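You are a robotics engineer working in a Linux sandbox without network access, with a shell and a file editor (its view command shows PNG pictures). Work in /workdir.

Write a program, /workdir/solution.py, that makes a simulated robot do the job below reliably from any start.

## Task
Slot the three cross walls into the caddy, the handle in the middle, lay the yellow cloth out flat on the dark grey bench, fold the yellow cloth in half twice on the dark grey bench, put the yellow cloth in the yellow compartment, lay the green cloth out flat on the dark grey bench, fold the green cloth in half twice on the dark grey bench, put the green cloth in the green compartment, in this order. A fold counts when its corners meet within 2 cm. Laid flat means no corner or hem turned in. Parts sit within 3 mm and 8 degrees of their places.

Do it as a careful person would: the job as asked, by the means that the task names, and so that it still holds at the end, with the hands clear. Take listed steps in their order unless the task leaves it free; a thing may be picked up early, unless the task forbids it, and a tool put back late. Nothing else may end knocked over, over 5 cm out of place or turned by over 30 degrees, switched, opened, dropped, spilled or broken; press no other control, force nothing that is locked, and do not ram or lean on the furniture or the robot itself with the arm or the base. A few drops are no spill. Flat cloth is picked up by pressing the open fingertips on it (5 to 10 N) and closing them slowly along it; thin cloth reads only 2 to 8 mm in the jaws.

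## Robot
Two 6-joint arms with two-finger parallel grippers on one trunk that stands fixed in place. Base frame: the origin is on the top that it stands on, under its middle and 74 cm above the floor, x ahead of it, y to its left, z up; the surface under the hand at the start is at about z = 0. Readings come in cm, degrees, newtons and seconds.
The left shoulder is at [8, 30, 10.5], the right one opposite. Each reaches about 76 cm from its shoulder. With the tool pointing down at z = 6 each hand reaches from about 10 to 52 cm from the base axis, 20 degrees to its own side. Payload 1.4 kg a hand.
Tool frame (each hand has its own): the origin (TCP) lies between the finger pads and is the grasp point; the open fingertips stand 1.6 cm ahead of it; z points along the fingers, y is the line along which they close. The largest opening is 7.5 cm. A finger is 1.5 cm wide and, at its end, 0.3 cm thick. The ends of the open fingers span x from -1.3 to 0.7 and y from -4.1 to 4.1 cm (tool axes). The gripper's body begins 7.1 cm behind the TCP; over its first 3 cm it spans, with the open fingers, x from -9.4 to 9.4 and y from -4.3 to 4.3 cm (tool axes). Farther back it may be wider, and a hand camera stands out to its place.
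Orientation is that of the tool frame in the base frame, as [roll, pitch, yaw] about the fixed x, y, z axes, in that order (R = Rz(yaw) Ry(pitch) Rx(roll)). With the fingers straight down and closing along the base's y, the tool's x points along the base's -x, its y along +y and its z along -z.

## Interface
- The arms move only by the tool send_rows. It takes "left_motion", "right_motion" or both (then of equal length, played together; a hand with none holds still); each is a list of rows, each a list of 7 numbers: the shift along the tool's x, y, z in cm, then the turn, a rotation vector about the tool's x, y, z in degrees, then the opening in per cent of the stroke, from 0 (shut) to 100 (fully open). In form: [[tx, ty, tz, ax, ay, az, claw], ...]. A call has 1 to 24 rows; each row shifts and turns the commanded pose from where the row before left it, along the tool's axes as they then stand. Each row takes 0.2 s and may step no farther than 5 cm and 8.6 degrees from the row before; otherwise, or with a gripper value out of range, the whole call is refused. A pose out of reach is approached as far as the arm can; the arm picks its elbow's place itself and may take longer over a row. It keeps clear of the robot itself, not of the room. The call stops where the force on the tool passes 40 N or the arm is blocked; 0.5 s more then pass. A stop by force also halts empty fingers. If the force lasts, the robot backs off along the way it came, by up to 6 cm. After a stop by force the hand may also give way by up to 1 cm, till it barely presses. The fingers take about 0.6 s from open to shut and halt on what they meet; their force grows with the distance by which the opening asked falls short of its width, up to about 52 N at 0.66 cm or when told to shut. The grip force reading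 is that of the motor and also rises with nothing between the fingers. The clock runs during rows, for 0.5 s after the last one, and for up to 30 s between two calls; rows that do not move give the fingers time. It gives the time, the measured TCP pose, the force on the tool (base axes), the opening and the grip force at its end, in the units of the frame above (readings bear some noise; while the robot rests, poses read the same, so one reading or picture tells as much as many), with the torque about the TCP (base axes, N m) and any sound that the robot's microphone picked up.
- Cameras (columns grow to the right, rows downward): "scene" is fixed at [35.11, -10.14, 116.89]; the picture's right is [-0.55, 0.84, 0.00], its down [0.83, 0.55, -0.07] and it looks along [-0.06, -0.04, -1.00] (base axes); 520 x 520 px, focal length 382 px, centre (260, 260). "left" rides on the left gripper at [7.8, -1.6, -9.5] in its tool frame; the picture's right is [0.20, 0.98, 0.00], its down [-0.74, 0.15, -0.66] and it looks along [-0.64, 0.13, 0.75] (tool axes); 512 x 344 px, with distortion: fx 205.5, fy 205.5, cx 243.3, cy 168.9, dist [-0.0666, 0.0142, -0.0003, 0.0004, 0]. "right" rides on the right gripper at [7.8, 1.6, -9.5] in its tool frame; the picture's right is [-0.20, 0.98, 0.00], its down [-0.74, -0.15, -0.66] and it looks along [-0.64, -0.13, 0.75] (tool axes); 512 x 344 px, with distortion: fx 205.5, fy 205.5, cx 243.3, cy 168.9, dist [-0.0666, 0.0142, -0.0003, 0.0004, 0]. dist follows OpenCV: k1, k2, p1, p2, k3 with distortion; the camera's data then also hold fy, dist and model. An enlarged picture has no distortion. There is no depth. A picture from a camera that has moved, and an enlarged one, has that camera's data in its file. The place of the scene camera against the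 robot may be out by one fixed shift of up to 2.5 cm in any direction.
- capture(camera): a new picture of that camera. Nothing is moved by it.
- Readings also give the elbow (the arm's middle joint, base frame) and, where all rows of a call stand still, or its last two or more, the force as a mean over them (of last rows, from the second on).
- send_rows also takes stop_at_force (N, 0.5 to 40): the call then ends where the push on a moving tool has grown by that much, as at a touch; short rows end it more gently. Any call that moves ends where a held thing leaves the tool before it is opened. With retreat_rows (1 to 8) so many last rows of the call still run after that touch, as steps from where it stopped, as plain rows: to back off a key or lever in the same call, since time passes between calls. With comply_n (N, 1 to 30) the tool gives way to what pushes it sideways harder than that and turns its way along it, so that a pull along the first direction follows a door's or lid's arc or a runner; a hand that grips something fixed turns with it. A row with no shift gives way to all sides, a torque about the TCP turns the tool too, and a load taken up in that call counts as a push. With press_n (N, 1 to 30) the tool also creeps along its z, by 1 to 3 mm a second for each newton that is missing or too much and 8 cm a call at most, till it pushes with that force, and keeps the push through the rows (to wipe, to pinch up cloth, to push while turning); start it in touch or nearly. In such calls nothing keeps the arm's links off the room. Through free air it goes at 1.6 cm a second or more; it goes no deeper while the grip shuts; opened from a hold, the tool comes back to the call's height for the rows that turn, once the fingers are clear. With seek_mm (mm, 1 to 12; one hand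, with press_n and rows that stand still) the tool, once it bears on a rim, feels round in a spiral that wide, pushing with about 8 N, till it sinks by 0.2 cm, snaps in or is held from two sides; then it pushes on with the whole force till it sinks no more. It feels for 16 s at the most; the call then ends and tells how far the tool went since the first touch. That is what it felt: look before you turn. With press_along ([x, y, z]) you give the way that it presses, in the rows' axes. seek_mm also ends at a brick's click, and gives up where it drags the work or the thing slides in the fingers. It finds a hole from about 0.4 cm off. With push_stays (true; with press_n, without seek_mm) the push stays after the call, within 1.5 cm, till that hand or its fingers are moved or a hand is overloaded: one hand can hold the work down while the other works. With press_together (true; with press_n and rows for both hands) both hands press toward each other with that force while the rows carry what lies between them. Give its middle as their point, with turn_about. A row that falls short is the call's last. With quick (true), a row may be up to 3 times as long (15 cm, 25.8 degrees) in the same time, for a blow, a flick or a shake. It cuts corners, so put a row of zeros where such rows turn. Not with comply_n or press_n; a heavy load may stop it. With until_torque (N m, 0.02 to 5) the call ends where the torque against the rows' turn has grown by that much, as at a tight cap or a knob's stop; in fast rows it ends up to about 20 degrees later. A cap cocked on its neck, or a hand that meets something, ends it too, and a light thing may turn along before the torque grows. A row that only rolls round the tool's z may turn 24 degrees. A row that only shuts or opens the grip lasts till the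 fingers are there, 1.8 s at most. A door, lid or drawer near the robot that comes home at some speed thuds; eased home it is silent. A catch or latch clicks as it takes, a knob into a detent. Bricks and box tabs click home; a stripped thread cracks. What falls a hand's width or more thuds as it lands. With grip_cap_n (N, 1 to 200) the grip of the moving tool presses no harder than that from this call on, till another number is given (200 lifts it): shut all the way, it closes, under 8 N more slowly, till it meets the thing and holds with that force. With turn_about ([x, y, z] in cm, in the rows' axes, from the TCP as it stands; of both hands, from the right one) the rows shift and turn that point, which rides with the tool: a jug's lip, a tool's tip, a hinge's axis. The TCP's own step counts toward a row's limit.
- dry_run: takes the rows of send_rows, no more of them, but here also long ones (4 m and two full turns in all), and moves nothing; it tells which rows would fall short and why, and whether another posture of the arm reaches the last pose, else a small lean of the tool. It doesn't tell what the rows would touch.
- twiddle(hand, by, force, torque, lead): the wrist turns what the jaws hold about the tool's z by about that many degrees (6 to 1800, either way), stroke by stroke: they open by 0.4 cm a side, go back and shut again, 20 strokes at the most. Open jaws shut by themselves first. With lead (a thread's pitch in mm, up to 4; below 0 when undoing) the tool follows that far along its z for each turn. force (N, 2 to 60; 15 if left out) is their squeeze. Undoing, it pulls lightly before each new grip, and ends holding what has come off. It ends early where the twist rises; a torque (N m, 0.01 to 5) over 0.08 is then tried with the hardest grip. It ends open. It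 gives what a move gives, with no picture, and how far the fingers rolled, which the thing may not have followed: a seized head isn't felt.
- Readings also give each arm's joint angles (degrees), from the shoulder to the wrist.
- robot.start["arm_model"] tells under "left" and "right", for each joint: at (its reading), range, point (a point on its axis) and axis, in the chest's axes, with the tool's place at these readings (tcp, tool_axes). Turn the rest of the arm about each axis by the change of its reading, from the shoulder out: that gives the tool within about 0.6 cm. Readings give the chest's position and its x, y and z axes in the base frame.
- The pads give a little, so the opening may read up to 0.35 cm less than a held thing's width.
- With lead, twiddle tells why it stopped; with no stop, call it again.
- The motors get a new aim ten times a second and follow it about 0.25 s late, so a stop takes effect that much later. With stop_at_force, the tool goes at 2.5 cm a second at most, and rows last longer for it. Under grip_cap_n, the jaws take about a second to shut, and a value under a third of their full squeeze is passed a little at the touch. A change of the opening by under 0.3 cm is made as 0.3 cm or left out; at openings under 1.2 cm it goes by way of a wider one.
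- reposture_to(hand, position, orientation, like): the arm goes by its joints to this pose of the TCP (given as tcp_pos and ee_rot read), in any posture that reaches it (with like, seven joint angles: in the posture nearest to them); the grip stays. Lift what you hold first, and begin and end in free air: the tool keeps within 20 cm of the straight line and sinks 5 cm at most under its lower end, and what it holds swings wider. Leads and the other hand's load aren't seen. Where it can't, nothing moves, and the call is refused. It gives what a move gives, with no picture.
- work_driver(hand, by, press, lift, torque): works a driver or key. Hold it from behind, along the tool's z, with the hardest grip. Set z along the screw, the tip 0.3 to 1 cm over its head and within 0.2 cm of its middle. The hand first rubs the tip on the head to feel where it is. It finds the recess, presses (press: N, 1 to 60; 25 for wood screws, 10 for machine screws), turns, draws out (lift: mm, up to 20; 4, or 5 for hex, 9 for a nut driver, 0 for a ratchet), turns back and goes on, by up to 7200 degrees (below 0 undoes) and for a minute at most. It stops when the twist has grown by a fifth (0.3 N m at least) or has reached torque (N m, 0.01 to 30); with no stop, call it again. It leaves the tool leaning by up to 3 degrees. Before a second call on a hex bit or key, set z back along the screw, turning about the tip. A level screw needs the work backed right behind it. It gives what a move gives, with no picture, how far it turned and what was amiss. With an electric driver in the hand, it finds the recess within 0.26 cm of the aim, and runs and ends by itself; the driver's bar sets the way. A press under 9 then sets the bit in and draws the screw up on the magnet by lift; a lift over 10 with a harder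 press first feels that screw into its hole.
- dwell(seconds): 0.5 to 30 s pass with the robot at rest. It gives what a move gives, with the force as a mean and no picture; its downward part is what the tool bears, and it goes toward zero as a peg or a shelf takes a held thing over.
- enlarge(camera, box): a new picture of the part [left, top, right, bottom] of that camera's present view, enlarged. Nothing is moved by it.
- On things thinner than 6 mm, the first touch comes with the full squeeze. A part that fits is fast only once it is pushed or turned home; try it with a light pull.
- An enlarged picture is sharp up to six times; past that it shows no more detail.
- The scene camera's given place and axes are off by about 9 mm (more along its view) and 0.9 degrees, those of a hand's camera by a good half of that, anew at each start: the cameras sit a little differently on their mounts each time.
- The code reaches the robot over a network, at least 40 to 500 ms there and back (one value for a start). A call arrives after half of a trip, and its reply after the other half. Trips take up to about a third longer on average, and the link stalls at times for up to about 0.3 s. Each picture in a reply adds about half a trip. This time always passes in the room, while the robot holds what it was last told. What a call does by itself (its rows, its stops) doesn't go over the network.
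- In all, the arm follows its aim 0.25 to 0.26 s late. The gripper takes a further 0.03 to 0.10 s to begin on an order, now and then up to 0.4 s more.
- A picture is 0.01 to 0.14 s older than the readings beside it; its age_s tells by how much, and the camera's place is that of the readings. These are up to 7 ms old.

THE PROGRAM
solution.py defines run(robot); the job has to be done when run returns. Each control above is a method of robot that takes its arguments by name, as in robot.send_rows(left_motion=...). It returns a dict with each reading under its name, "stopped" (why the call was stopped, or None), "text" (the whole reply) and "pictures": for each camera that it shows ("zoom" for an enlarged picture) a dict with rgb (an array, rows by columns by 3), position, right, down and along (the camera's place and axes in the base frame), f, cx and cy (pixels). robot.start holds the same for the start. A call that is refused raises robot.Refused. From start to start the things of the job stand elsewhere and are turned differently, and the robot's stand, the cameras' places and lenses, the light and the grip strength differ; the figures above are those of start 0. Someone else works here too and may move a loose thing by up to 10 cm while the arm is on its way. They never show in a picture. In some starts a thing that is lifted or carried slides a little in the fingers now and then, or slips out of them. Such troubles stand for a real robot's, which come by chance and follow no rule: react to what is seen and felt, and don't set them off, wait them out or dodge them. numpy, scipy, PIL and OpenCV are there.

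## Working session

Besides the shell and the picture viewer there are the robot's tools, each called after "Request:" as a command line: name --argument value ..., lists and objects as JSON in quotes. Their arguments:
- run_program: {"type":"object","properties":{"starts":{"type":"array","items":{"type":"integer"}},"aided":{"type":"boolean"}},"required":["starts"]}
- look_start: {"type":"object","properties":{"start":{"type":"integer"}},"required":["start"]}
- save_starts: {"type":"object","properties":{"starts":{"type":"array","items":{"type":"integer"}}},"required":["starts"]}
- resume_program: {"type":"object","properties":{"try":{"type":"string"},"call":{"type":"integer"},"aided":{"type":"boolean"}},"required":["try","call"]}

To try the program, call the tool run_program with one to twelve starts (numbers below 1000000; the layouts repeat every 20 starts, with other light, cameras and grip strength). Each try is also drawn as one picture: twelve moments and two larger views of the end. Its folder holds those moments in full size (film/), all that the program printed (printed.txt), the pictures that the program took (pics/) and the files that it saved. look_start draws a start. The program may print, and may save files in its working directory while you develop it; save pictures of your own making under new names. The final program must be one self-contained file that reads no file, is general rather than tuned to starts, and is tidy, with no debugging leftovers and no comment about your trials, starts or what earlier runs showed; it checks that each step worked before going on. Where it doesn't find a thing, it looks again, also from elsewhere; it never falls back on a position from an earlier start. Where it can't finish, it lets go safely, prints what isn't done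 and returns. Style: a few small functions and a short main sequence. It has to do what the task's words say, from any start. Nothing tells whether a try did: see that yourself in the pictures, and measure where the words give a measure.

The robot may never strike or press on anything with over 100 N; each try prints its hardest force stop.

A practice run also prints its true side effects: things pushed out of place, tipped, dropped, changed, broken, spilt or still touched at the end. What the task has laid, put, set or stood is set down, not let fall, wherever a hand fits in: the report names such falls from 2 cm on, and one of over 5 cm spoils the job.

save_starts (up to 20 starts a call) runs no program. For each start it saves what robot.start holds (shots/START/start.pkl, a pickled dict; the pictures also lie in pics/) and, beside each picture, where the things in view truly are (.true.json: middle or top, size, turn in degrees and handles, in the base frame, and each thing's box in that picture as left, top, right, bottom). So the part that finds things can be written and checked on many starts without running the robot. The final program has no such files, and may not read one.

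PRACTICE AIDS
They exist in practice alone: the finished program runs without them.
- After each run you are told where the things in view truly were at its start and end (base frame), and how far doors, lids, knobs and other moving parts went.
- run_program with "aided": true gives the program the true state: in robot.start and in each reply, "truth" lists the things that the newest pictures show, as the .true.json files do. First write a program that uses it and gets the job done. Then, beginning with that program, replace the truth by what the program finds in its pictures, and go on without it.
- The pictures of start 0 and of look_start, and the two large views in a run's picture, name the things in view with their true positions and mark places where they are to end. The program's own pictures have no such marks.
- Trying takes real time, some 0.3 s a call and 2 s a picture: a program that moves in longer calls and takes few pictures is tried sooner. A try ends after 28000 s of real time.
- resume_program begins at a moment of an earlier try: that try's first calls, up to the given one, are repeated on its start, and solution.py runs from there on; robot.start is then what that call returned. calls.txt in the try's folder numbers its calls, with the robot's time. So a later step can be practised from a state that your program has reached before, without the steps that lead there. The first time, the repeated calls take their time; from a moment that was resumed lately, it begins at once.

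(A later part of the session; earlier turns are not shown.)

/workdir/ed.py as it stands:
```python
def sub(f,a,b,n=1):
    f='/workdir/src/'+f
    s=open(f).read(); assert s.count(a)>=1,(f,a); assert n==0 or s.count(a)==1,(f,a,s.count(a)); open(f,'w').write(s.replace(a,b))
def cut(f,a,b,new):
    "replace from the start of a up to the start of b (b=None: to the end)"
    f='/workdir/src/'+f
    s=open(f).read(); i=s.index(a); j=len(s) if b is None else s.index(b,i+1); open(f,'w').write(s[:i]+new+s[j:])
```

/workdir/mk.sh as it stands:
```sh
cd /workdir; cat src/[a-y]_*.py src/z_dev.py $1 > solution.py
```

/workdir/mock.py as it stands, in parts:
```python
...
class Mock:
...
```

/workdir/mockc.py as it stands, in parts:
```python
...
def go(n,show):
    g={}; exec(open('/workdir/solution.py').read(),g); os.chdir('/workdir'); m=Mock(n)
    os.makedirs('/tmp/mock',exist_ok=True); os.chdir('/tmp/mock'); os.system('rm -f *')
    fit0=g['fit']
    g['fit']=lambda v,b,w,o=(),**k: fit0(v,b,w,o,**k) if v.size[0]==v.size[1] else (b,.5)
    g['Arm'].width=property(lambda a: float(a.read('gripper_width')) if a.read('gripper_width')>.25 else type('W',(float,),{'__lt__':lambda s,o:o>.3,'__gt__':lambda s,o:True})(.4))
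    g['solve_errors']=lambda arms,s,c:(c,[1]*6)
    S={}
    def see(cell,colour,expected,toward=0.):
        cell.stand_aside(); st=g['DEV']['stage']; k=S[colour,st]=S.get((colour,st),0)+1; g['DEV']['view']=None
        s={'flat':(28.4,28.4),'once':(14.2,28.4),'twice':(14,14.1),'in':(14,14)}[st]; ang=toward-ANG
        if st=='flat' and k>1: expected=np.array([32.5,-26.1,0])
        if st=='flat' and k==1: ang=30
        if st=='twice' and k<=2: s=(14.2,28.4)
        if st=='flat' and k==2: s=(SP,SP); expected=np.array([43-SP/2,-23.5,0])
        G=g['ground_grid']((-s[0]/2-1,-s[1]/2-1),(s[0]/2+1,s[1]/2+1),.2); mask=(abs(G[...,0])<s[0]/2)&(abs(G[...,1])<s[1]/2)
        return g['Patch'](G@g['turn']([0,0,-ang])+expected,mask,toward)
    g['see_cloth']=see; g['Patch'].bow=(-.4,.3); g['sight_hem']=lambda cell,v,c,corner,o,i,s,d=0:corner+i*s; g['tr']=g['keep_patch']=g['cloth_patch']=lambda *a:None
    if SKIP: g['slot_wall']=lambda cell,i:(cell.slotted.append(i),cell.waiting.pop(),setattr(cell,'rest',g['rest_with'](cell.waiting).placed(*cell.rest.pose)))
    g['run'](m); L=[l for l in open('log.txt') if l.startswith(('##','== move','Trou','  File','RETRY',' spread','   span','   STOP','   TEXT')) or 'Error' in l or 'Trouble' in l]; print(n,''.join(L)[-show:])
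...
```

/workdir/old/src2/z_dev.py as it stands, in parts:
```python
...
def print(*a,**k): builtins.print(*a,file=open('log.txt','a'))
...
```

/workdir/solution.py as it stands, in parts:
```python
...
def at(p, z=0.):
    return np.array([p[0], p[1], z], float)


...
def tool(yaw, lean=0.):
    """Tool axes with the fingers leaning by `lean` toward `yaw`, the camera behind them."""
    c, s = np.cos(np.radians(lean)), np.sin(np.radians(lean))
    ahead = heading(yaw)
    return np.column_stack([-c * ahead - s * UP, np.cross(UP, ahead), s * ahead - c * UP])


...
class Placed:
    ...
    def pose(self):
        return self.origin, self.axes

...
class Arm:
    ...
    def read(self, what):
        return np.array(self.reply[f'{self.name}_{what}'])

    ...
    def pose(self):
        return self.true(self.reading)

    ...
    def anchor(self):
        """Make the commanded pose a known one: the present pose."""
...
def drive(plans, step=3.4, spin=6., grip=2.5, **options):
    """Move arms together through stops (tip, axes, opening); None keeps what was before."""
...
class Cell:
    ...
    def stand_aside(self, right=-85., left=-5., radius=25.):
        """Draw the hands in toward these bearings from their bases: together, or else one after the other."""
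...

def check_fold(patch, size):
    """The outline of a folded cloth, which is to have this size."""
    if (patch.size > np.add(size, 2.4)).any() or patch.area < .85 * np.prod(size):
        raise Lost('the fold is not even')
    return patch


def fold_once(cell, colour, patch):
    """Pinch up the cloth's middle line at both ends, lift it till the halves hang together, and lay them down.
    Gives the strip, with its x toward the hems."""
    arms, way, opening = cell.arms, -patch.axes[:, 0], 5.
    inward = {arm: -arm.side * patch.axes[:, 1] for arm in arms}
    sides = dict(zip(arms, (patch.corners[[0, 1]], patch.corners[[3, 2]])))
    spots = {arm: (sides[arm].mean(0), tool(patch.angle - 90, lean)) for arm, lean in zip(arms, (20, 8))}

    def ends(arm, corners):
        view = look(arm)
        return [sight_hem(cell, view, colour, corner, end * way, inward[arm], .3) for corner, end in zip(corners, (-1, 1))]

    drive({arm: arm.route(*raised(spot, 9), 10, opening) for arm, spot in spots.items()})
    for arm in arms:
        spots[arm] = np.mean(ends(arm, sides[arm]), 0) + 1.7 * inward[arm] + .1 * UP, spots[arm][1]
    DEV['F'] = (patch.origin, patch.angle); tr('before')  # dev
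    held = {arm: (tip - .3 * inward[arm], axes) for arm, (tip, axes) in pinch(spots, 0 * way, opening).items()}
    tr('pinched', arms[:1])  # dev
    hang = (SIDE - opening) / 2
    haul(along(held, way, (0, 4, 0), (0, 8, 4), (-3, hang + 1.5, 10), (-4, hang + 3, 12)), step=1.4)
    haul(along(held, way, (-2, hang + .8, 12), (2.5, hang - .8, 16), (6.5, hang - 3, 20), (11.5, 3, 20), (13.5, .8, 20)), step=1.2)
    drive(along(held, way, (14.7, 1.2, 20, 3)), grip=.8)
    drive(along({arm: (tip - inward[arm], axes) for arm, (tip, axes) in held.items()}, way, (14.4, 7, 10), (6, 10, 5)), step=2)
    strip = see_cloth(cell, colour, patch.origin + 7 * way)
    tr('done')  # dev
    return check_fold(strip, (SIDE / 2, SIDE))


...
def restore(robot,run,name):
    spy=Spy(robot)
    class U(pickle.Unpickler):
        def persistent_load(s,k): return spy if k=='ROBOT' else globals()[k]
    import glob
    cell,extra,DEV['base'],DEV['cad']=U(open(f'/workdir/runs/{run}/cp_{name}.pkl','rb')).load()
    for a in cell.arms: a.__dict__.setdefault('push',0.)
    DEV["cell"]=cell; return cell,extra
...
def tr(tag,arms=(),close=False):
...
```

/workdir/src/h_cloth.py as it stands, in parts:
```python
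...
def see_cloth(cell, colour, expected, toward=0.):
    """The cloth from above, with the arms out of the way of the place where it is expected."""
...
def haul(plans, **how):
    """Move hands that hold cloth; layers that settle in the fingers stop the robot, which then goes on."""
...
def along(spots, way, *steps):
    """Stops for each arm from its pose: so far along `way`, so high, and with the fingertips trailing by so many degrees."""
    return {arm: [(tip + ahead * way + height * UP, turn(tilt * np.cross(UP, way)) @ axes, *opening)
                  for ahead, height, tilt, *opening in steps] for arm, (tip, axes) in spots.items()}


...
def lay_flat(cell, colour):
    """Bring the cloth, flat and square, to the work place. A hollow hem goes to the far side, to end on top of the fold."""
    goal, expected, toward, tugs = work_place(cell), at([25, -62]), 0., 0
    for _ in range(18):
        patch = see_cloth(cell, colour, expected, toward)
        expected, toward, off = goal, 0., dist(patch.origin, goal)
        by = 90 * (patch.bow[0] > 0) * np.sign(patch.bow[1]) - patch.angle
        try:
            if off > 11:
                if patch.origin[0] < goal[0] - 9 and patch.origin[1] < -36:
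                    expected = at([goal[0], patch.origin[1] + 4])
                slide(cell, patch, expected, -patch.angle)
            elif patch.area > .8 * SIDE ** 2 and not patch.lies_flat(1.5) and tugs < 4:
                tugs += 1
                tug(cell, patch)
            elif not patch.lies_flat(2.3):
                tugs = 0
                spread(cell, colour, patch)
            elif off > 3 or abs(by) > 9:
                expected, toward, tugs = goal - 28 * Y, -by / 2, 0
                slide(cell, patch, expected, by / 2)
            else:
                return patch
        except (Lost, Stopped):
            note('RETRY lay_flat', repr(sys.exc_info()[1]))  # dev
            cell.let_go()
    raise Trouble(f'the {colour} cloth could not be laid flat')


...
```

```bash
cd /workdir; echo "" > e43.py; bash mk.sh e43.py; cat mock.py | head -60; SP=28.4 python3 mockc.py 600 0 5 2>&1 | tail -20
```

```text
import sys, pickle, json, numpy as np, runpy, copy
from scipy.spatial.transform import Rotation as Rot
class Mock:
    class Refused(Exception): pass
    def __init__(s,n):
        s.start=pickle.load(open(f'shots/{n}/start.pkl','rb')); s.start['truth']=json.load(open(f'shots/{n}/pics/000_scene.true.json'))['things']
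        s.r=dict(s.start); s.n=0
    def _rep(s): s.r=dict(s.r); s.r['text']=''; return s.r
    def reposture_to(s,hand,position,orientation,**k):
        s.r=dict(s.r); s.r[hand+'_tcp_pos']=position; s.r[hand+'_ee_rot']=orientation; return s._rep()
    def send_rows(s,left_motion=None,right_motion=None,**k):
        s.r=dict(s.r); json.dumps([left_motion,right_motion,k])
        if left_motion and right_motion: assert len(left_motion)==len(right_motion)
        for h,m in (('left',left_motion),('right',right_motion)):
            if not m: continue
            assert 1<=len(m)<=24
            p=np.array(s.r[h+'_tcp_pos']); R=Rot.from_euler('xyz',s.r[h+'_ee_rot'],degrees=True)
            for r in m:
                assert np.linalg.norm(r[:3])<=5 and np.linalg.norm(r[3:6])<=8.6, r
                p=p+R.apply(r[:3]); R=R*Rot.from_rotvec(r[3:6],degrees=True)
            s.r[h+'_tcp_pos']=p.tolist(); s.r[h+'_ee_rot']=R.as_euler('xyz',degrees=True).tolist(); s.r[h+'_gripper_width']=max(.2,m[-1][6]*.075)
        s.r['t']=round(s.r['t']+.2*len(left_motion or right_motion)+.8,1)
        return s._rep()
    def capture(s,camera): return s.enlarge(camera,None,camera)
    def dry_run(s,**k): return s._rep()
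    def dwell(s,seconds): return s._rep()
    def enlarge(s,camera,box,key='zoom'):
        r=dict(s._rep()); r['pictures']={key:s.start['pictures'][camera]}; return r
if __name__=='__main__':
    import os; g={}; exec(open('solution.py').read(),g); m=Mock(int(sys.argv[1]))
    os.makedirs('/tmp/mock',exist_ok=True); os.chdir('/tmp/mock'); os.system('rm -f *')
    fit0=g['fit']
    g['fit']=lambda v,b,w,o=(),**k: fit0(v,b,w,o,**k) if v.size[0]==v.size[1] else (b,.5)
    g['Arm'].width=property(lambda a: float(a.read('gripper_width')) if a.read('gripper_width')>.25 else type('W',(float,),{'__lt__':lambda s,o:True,'__gt__':lambda s,o:True})(.4))
    g['solve_errors']=lambda arms,s,c:(c,[1]*6)
    g['run'](m); print(open('log.txt').read()[-int(sys.argv[2]) if len(sys.argv)>2 else -1500:])
## yellow_flat call 155 t=201.2
## yellow_once call 171 t=247.8
## yellow_twice call 194 t=290.4
  File "<string>", line 1665, in run
  File "<string>", line 1645, in stow_cloth
  File "<string>", line 1637, in fold_cloth
  File "<string>", line 1543, in fold_twice
TypeError: go.<locals>.<lambda>() got an unexpected keyword argument 'whole'

Gave up: go.<locals>.<lambda>() got an unexpected keyword argument 'whole'. Not done: fold and put away the yellow cloth, fold and put away the green cloth, put the wall rest back, draw the hands clear
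5 == move rest [ 26.81 -22.21   0.75] [  -0.      0.   -106.16] -> [ -5.2  -40.7    0.75] [ -0.     0.   -46.31]
## yellow_flat call 152 t=195.2
## yellow_once call 168 t=241.6
## yellow_twice call 191 t=284.2
  File "<string>", line 1665, in run
  File "<string>", line 1645, in stow_cloth
  File "<string>", line 1637, in fold_cloth
  File "<string>", line 1543, in fold_twice
TypeError: go.<locals>.<lambda>() got an unexpected keyword argument 'whole'
```

```bash
cd /workdir; sed -i 's/lambda cell,v,c,corner,o,i,s,d=0:/lambda cell,v,c,corner,o,i,s,d=0,whole=1:/' mockc.py; SP=28.4 python3 mockc.py 500 0 5 2>&1 | tail -24
cat > mockf.py <<'E'
# where can the first fold be made?
import sys,pickle,os,numpy as np
from mock import Mock
g={}; exec(open('/workdir/solution.py').read(),g); m=Mock(0); os.makedirs('/tmp/mockf',exist_ok=True); os.chdir('/tmp/mockf')
g['Arm'].width=property(lambda a:.4)
def patch(c,ang,s=(29,28.7)):
    G=g['ground_grid']((-s[0]/2-1,-s[1]/2-1),(s[0]/2+1,s[1]/2+1),.2); mask=(abs(G[...,0])<s[0]/2)&(abs(G[...,1])<s[1]/2)
    return g['Patch'](G@g['turn']([0,0,-ang])+c,mask,ang)
g['sight_hem']=lambda cell,v,c,corner,o,i,s,d=0,whole=1:corner+i*s; g['tr']=g['log']=g['check_fold']=g['see_cloth']=lambda *a:None
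cell=g['Cell'](m)
for ang in (-12,0,12):
    print('angle',ang)
    for dx in (4,2,0,-2,-4):
        row=''
        for dy in (4,2,0,-2,-4):
            cell.stand_aside()
            try: g['fold_once'](cell,'yellow',patch(np.array([32.5+dx,-26.1+dy,0]),ang)); row+='  ok '
            except g['Trouble'] as e: row+='  '+str(e)[4]+'  '
        print(dx,row)
E
python3 mockf.py
```

```text
## yellow_flat call 155 t=201.2
## yellow_once call 171 t=247.8
## yellow_twice call 194 t=290.4
## yellow_in call 292 t=473.0
## green_flat call 370 t=631.2
## green_once call 386 t=674.6
## green_twice call 409 t=717.2
## green_in call 507 t=899.8
== move rest [ -5.52 -43.07   0.75] [ -0.     0.   -10.26] -> [ 22.3  -14.16   0.75] [ -0.     0.   -30.38]
## end call 599 t=1093.2

All done.
5 == move rest [ 26.81 -22.21   0.75] [  -0.      0.   -106.16] -> [ -5.2  -40.7    0.75] [ -0.     0.   -46.31]
## yellow_flat call 152 t=195.2
## yellow_once call 168 t=241.6
## yellow_twice call 191 t=284.2
## yellow_in call 289 t=466.8
## green_flat call 366 t=623.8
## green_once call 382 t=667.0
## green_twice call 405 t=709.6
## green_in call 503 t=892.2
== move rest [ -5.12 -40.46   0.75] [ -0.     0.   -45.61] -> [ 26.81 -22.21   0.75] [  -0.      0.   -106.16]
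## end call 595 t=1087.8

angle -12
4   ok   ok   ok   ok   ok 
2   ok   ok   ok   ok   ok 
0   ok   ok   ok   ok   ok Traceback (most recent call last):
  File "/workdir/mockf.py", line 16, in <module>
    cell.stand_aside()
    ~~~~~~~~~~~~~~~~^^
  File "<string>", line 738, in stand_aside
  File "<string>", line 287, in drive
  File "<string>", line 223, in between
  File "<string>", line 218, in reaching
Trouble: the right hand cannot reach [ 12.7 -31.7  13. ]
```

```bash
cd /workdir; sed -i "s/            cell.stand_aside()/            cell=g['Cell'](Mock0()); cell.stand_aside()/; s/^cell=g\['Cell'\](m)/import copy\nMock0=lambda:copy.copy(m)/; s/ang)); row/ang)); cell.stand_aside(); row/; s/for ang in (-12,0,12)/for ang in (-12,-6,0,6,12)/" mockf.py; python3 mockf.py
```

```text
angle -12
4   ok   ok   ok   ok   ok 
2   ok   ok   ok   ok   ok 
0   ok   ok   ok   ok   ok 
-2   r    ok   ok   ok   ok 
-4   r    ok   ok   ok   ok 
angle -6
4   ok   ok   ok   ok   ok 
2   ok   ok   ok   ok   ok 
0   ok   ok   ok   ok   ok 
-2   ok   ok   ok   ok   ok 
-4   ok   ok   ok   ok   ok 
angle 0
4   ok   ok   ok   ok   ok 
2   ok   ok   ok   ok   ok 
0   ok   ok   ok   ok   ok 
-2   ok   ok   ok   ok   ok 
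-4   ok   ok   ok   ok   ok 
angle 6
4   ok   ok   ok   ok   ok 
2   ok   ok   ok   ok   ok 
0   ok   ok   ok   ok   ok 
-2   ok   ok   ok   ok   ok 
-4   ok   ok   ok   ok   ok 
angle 12
4   ok   ok   ok   ok   ok 
2   ok   ok   ok   ok   ok 
0   ok   ok   ok   ok   ok 
-2   ok   ok   ok   ok   ok 
-4   ok   ok   ok   ok   ok 
```

```bash
cd /workdir; sed -n 136,148p runs/081_start166/calls.txt | cut -c1-150; PYTHONPATH=. python3 - <<'E'
from ed import *
f='h_cloth.py'
sub(f,'''    for _ in range(18):
        patch = see_cloth(cell, colour, expected, toward)''','''    for attempt in range(18):
        patch = see_cloth(cell, colour, expected, toward)''')
sub(f,"elif off > 3 or abs(by) > 9:","elif off > 3 + attempt / 10 or abs(by) > 9 + attempt / 3:")
E
cat > e44.py <<'E'
def run(robot):
    cell,ex=restore(robot,'081_start166','yellow_once'); DEV['colour']='yellow'; patch=ex['p']
    arms,way=cell.arms,-patch.axes[:,0]
    for a in arms: a.reply=robot.start; a.anchor()
    DEV['F']=(patch.origin,patch.angle)
    inward={arm:-arm.side*patch.axes[:,1] for arm in arms}
    held={a:(at(a.pose[0],.1)-.3*inward[a],tool(patch.angle-90,l)) for a,l in zip(arms,(20,8))}
    hang=11.6
    for i,st in enumerate([(0,4,0),(0,8,4),(-3,hang+1.5,10),(-4,hang+3,12),(-2,hang+.8,12),(2.5,hang-.8,16),(6.5,hang-3,20),(11.5,3,20),(13.5,.8,20)]):
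        haul(along(held,way,st),step=1.3); tr(f's{i}',[cell.right])
    drive(along(held,way,(14.7,1.2,20,3)),grip=.8); tr('op',[cell.right])
    drive(along({arm:(tip-inward[arm],axes) for arm,(tip,axes) in held.items()},way,(14.4,7,10),(6,10,5)),step=2); tr('up',[cell.right])
    strip=see_cloth(cell,'yellow',patch.origin+7*way); tr('done')
E
bash mk.sh e44.py; python3 -c "import ast;ast.parse(open('solution.py').read())"
```

```text
136 252.7 s send_rows
137 258.3 s send_rows
138 259.5 s send_rows
139 260.9 s send_rows
140 262.4 s send_rows
141 262.6 s capture
142 266.1 s send_rows
143 271.1 s send_rows
144 272.6 s send_rows
145 274.9 s send_rows
146 279.7 s send_rows
147 279.9 s enlarge
148 284.5 s send_rows
```

```bash
cd /workdir; ls; wc -l src/*.py; cat e44.py; cat mk.sh
```

```text
__pycache__
an.py
an10.py
an11.py
an12.py
an13.py
an14.py
an15.py
an16.py
an17.py
an2.py
an20.py
an21.py
an22.py
an23.py
an24.py
an25.py
an3.py
an4.py
an5.py
an6.py
an7.py
an8.py
an9.py
calfit.pkl
dev.py
e1.py
e10.py
e11.py
e12.py
e13.py
e14.py
e15.py
e16.py
e17.py
e18.py
e19.py
e2.py
e20.py
e21.py
e22.py
e23.py
e24.py
e25.py
e26.py
e27.py
e28.py
e29.py
e3.py
e30.py
e31.py
e32.py
e33.py
e34.py
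e35.py
e36.py
e37.py
e38.py
e39.py
e4.py
e40.py
e41.py
e42.py
e43.py
e44.py
e5.py
e6.py
e7.py
e8.py
e9.py
ed.py
geo.py
kin.py
last.sh
lg.sh
lib.py
lib0.py
mk.sh
mock.py
mockc.py
mockf.py
mockr.py
mont.py
old
ov.sh
pics
pics.py
pk.py
runs
sh.sh
shots
solution.py
src
start0
t1.py
t10.py
t11.py
t12.py
t13.py
t14.py
t15.py
t16.py
t17.py
t18.py
t19.py
t2.py
t20.py
t21.py
t22.py
t23.py
t24.py
t25.py
t26.py
t27.py
t28.py
t29.py
t3.py
t30.py
t31.py
t32.py
t4.py
t5.py
t6.py
t7.py
t8.py
t9.py
v
x_lib.py
x_ridge.py
   98 src/a_head.py
  216 src/b_arm.py
   99 src/c_view.py
  234 src/d_fit.py
   67 src/e_calibrate.py
  114 src/f_cell.py
  267 src/g_walls.py
  527 src/h_cloth.py
   50 src/i_main.py
  119 src/z_dev.py
 1791 total
def run(robot):
    cell,ex=restore(robot,'081_start166','yellow_once'); DEV['colour']='yellow'; patch=ex['p']
    arms,way=cell.arms,-patch.axes[:,0]
    for a in arms: a.reply=robot.start; a.anchor()
    DEV['F']=(patch.origin,patch.angle)
    inward={arm:-arm.side*patch.axes[:,1] for arm in arms}
    held={a:(at(a.pose[0],.1)-.3*inward[a],tool(patch.angle-90,l)) for a,l in zip(arms,(20,8))}
    hang=11.6
    for i,st in enumerate([(0,4,0),(0,8,4),(-3,hang+1.5,10),(-4,hang+3,12),(-2,hang+.8,12),(2.5,hang-.8,16),(6.5,hang-3,20),(11.5,3,20),(13.5,.8,20)]):
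        haul(along(held,way,st),step=1.3); tr(f's{i}',[cell.right])
    drive(along(held,way,(14.7,1.2,20,3)),grip=.8); tr('op',[cell.right])
    drive(along({arm:(tip-inward[arm],axes) for arm,(tip,axes) in held.items()},way,(14.4,7,10),(6,10,5)),step=2); tr('up',[cell.right])
    strip=see_cloth(cell,'yellow',patch.origin+7*way); tr('done')
cd /workdir; cat src/[a-y]_*.py src/z_dev.py $1 > solution.py
```

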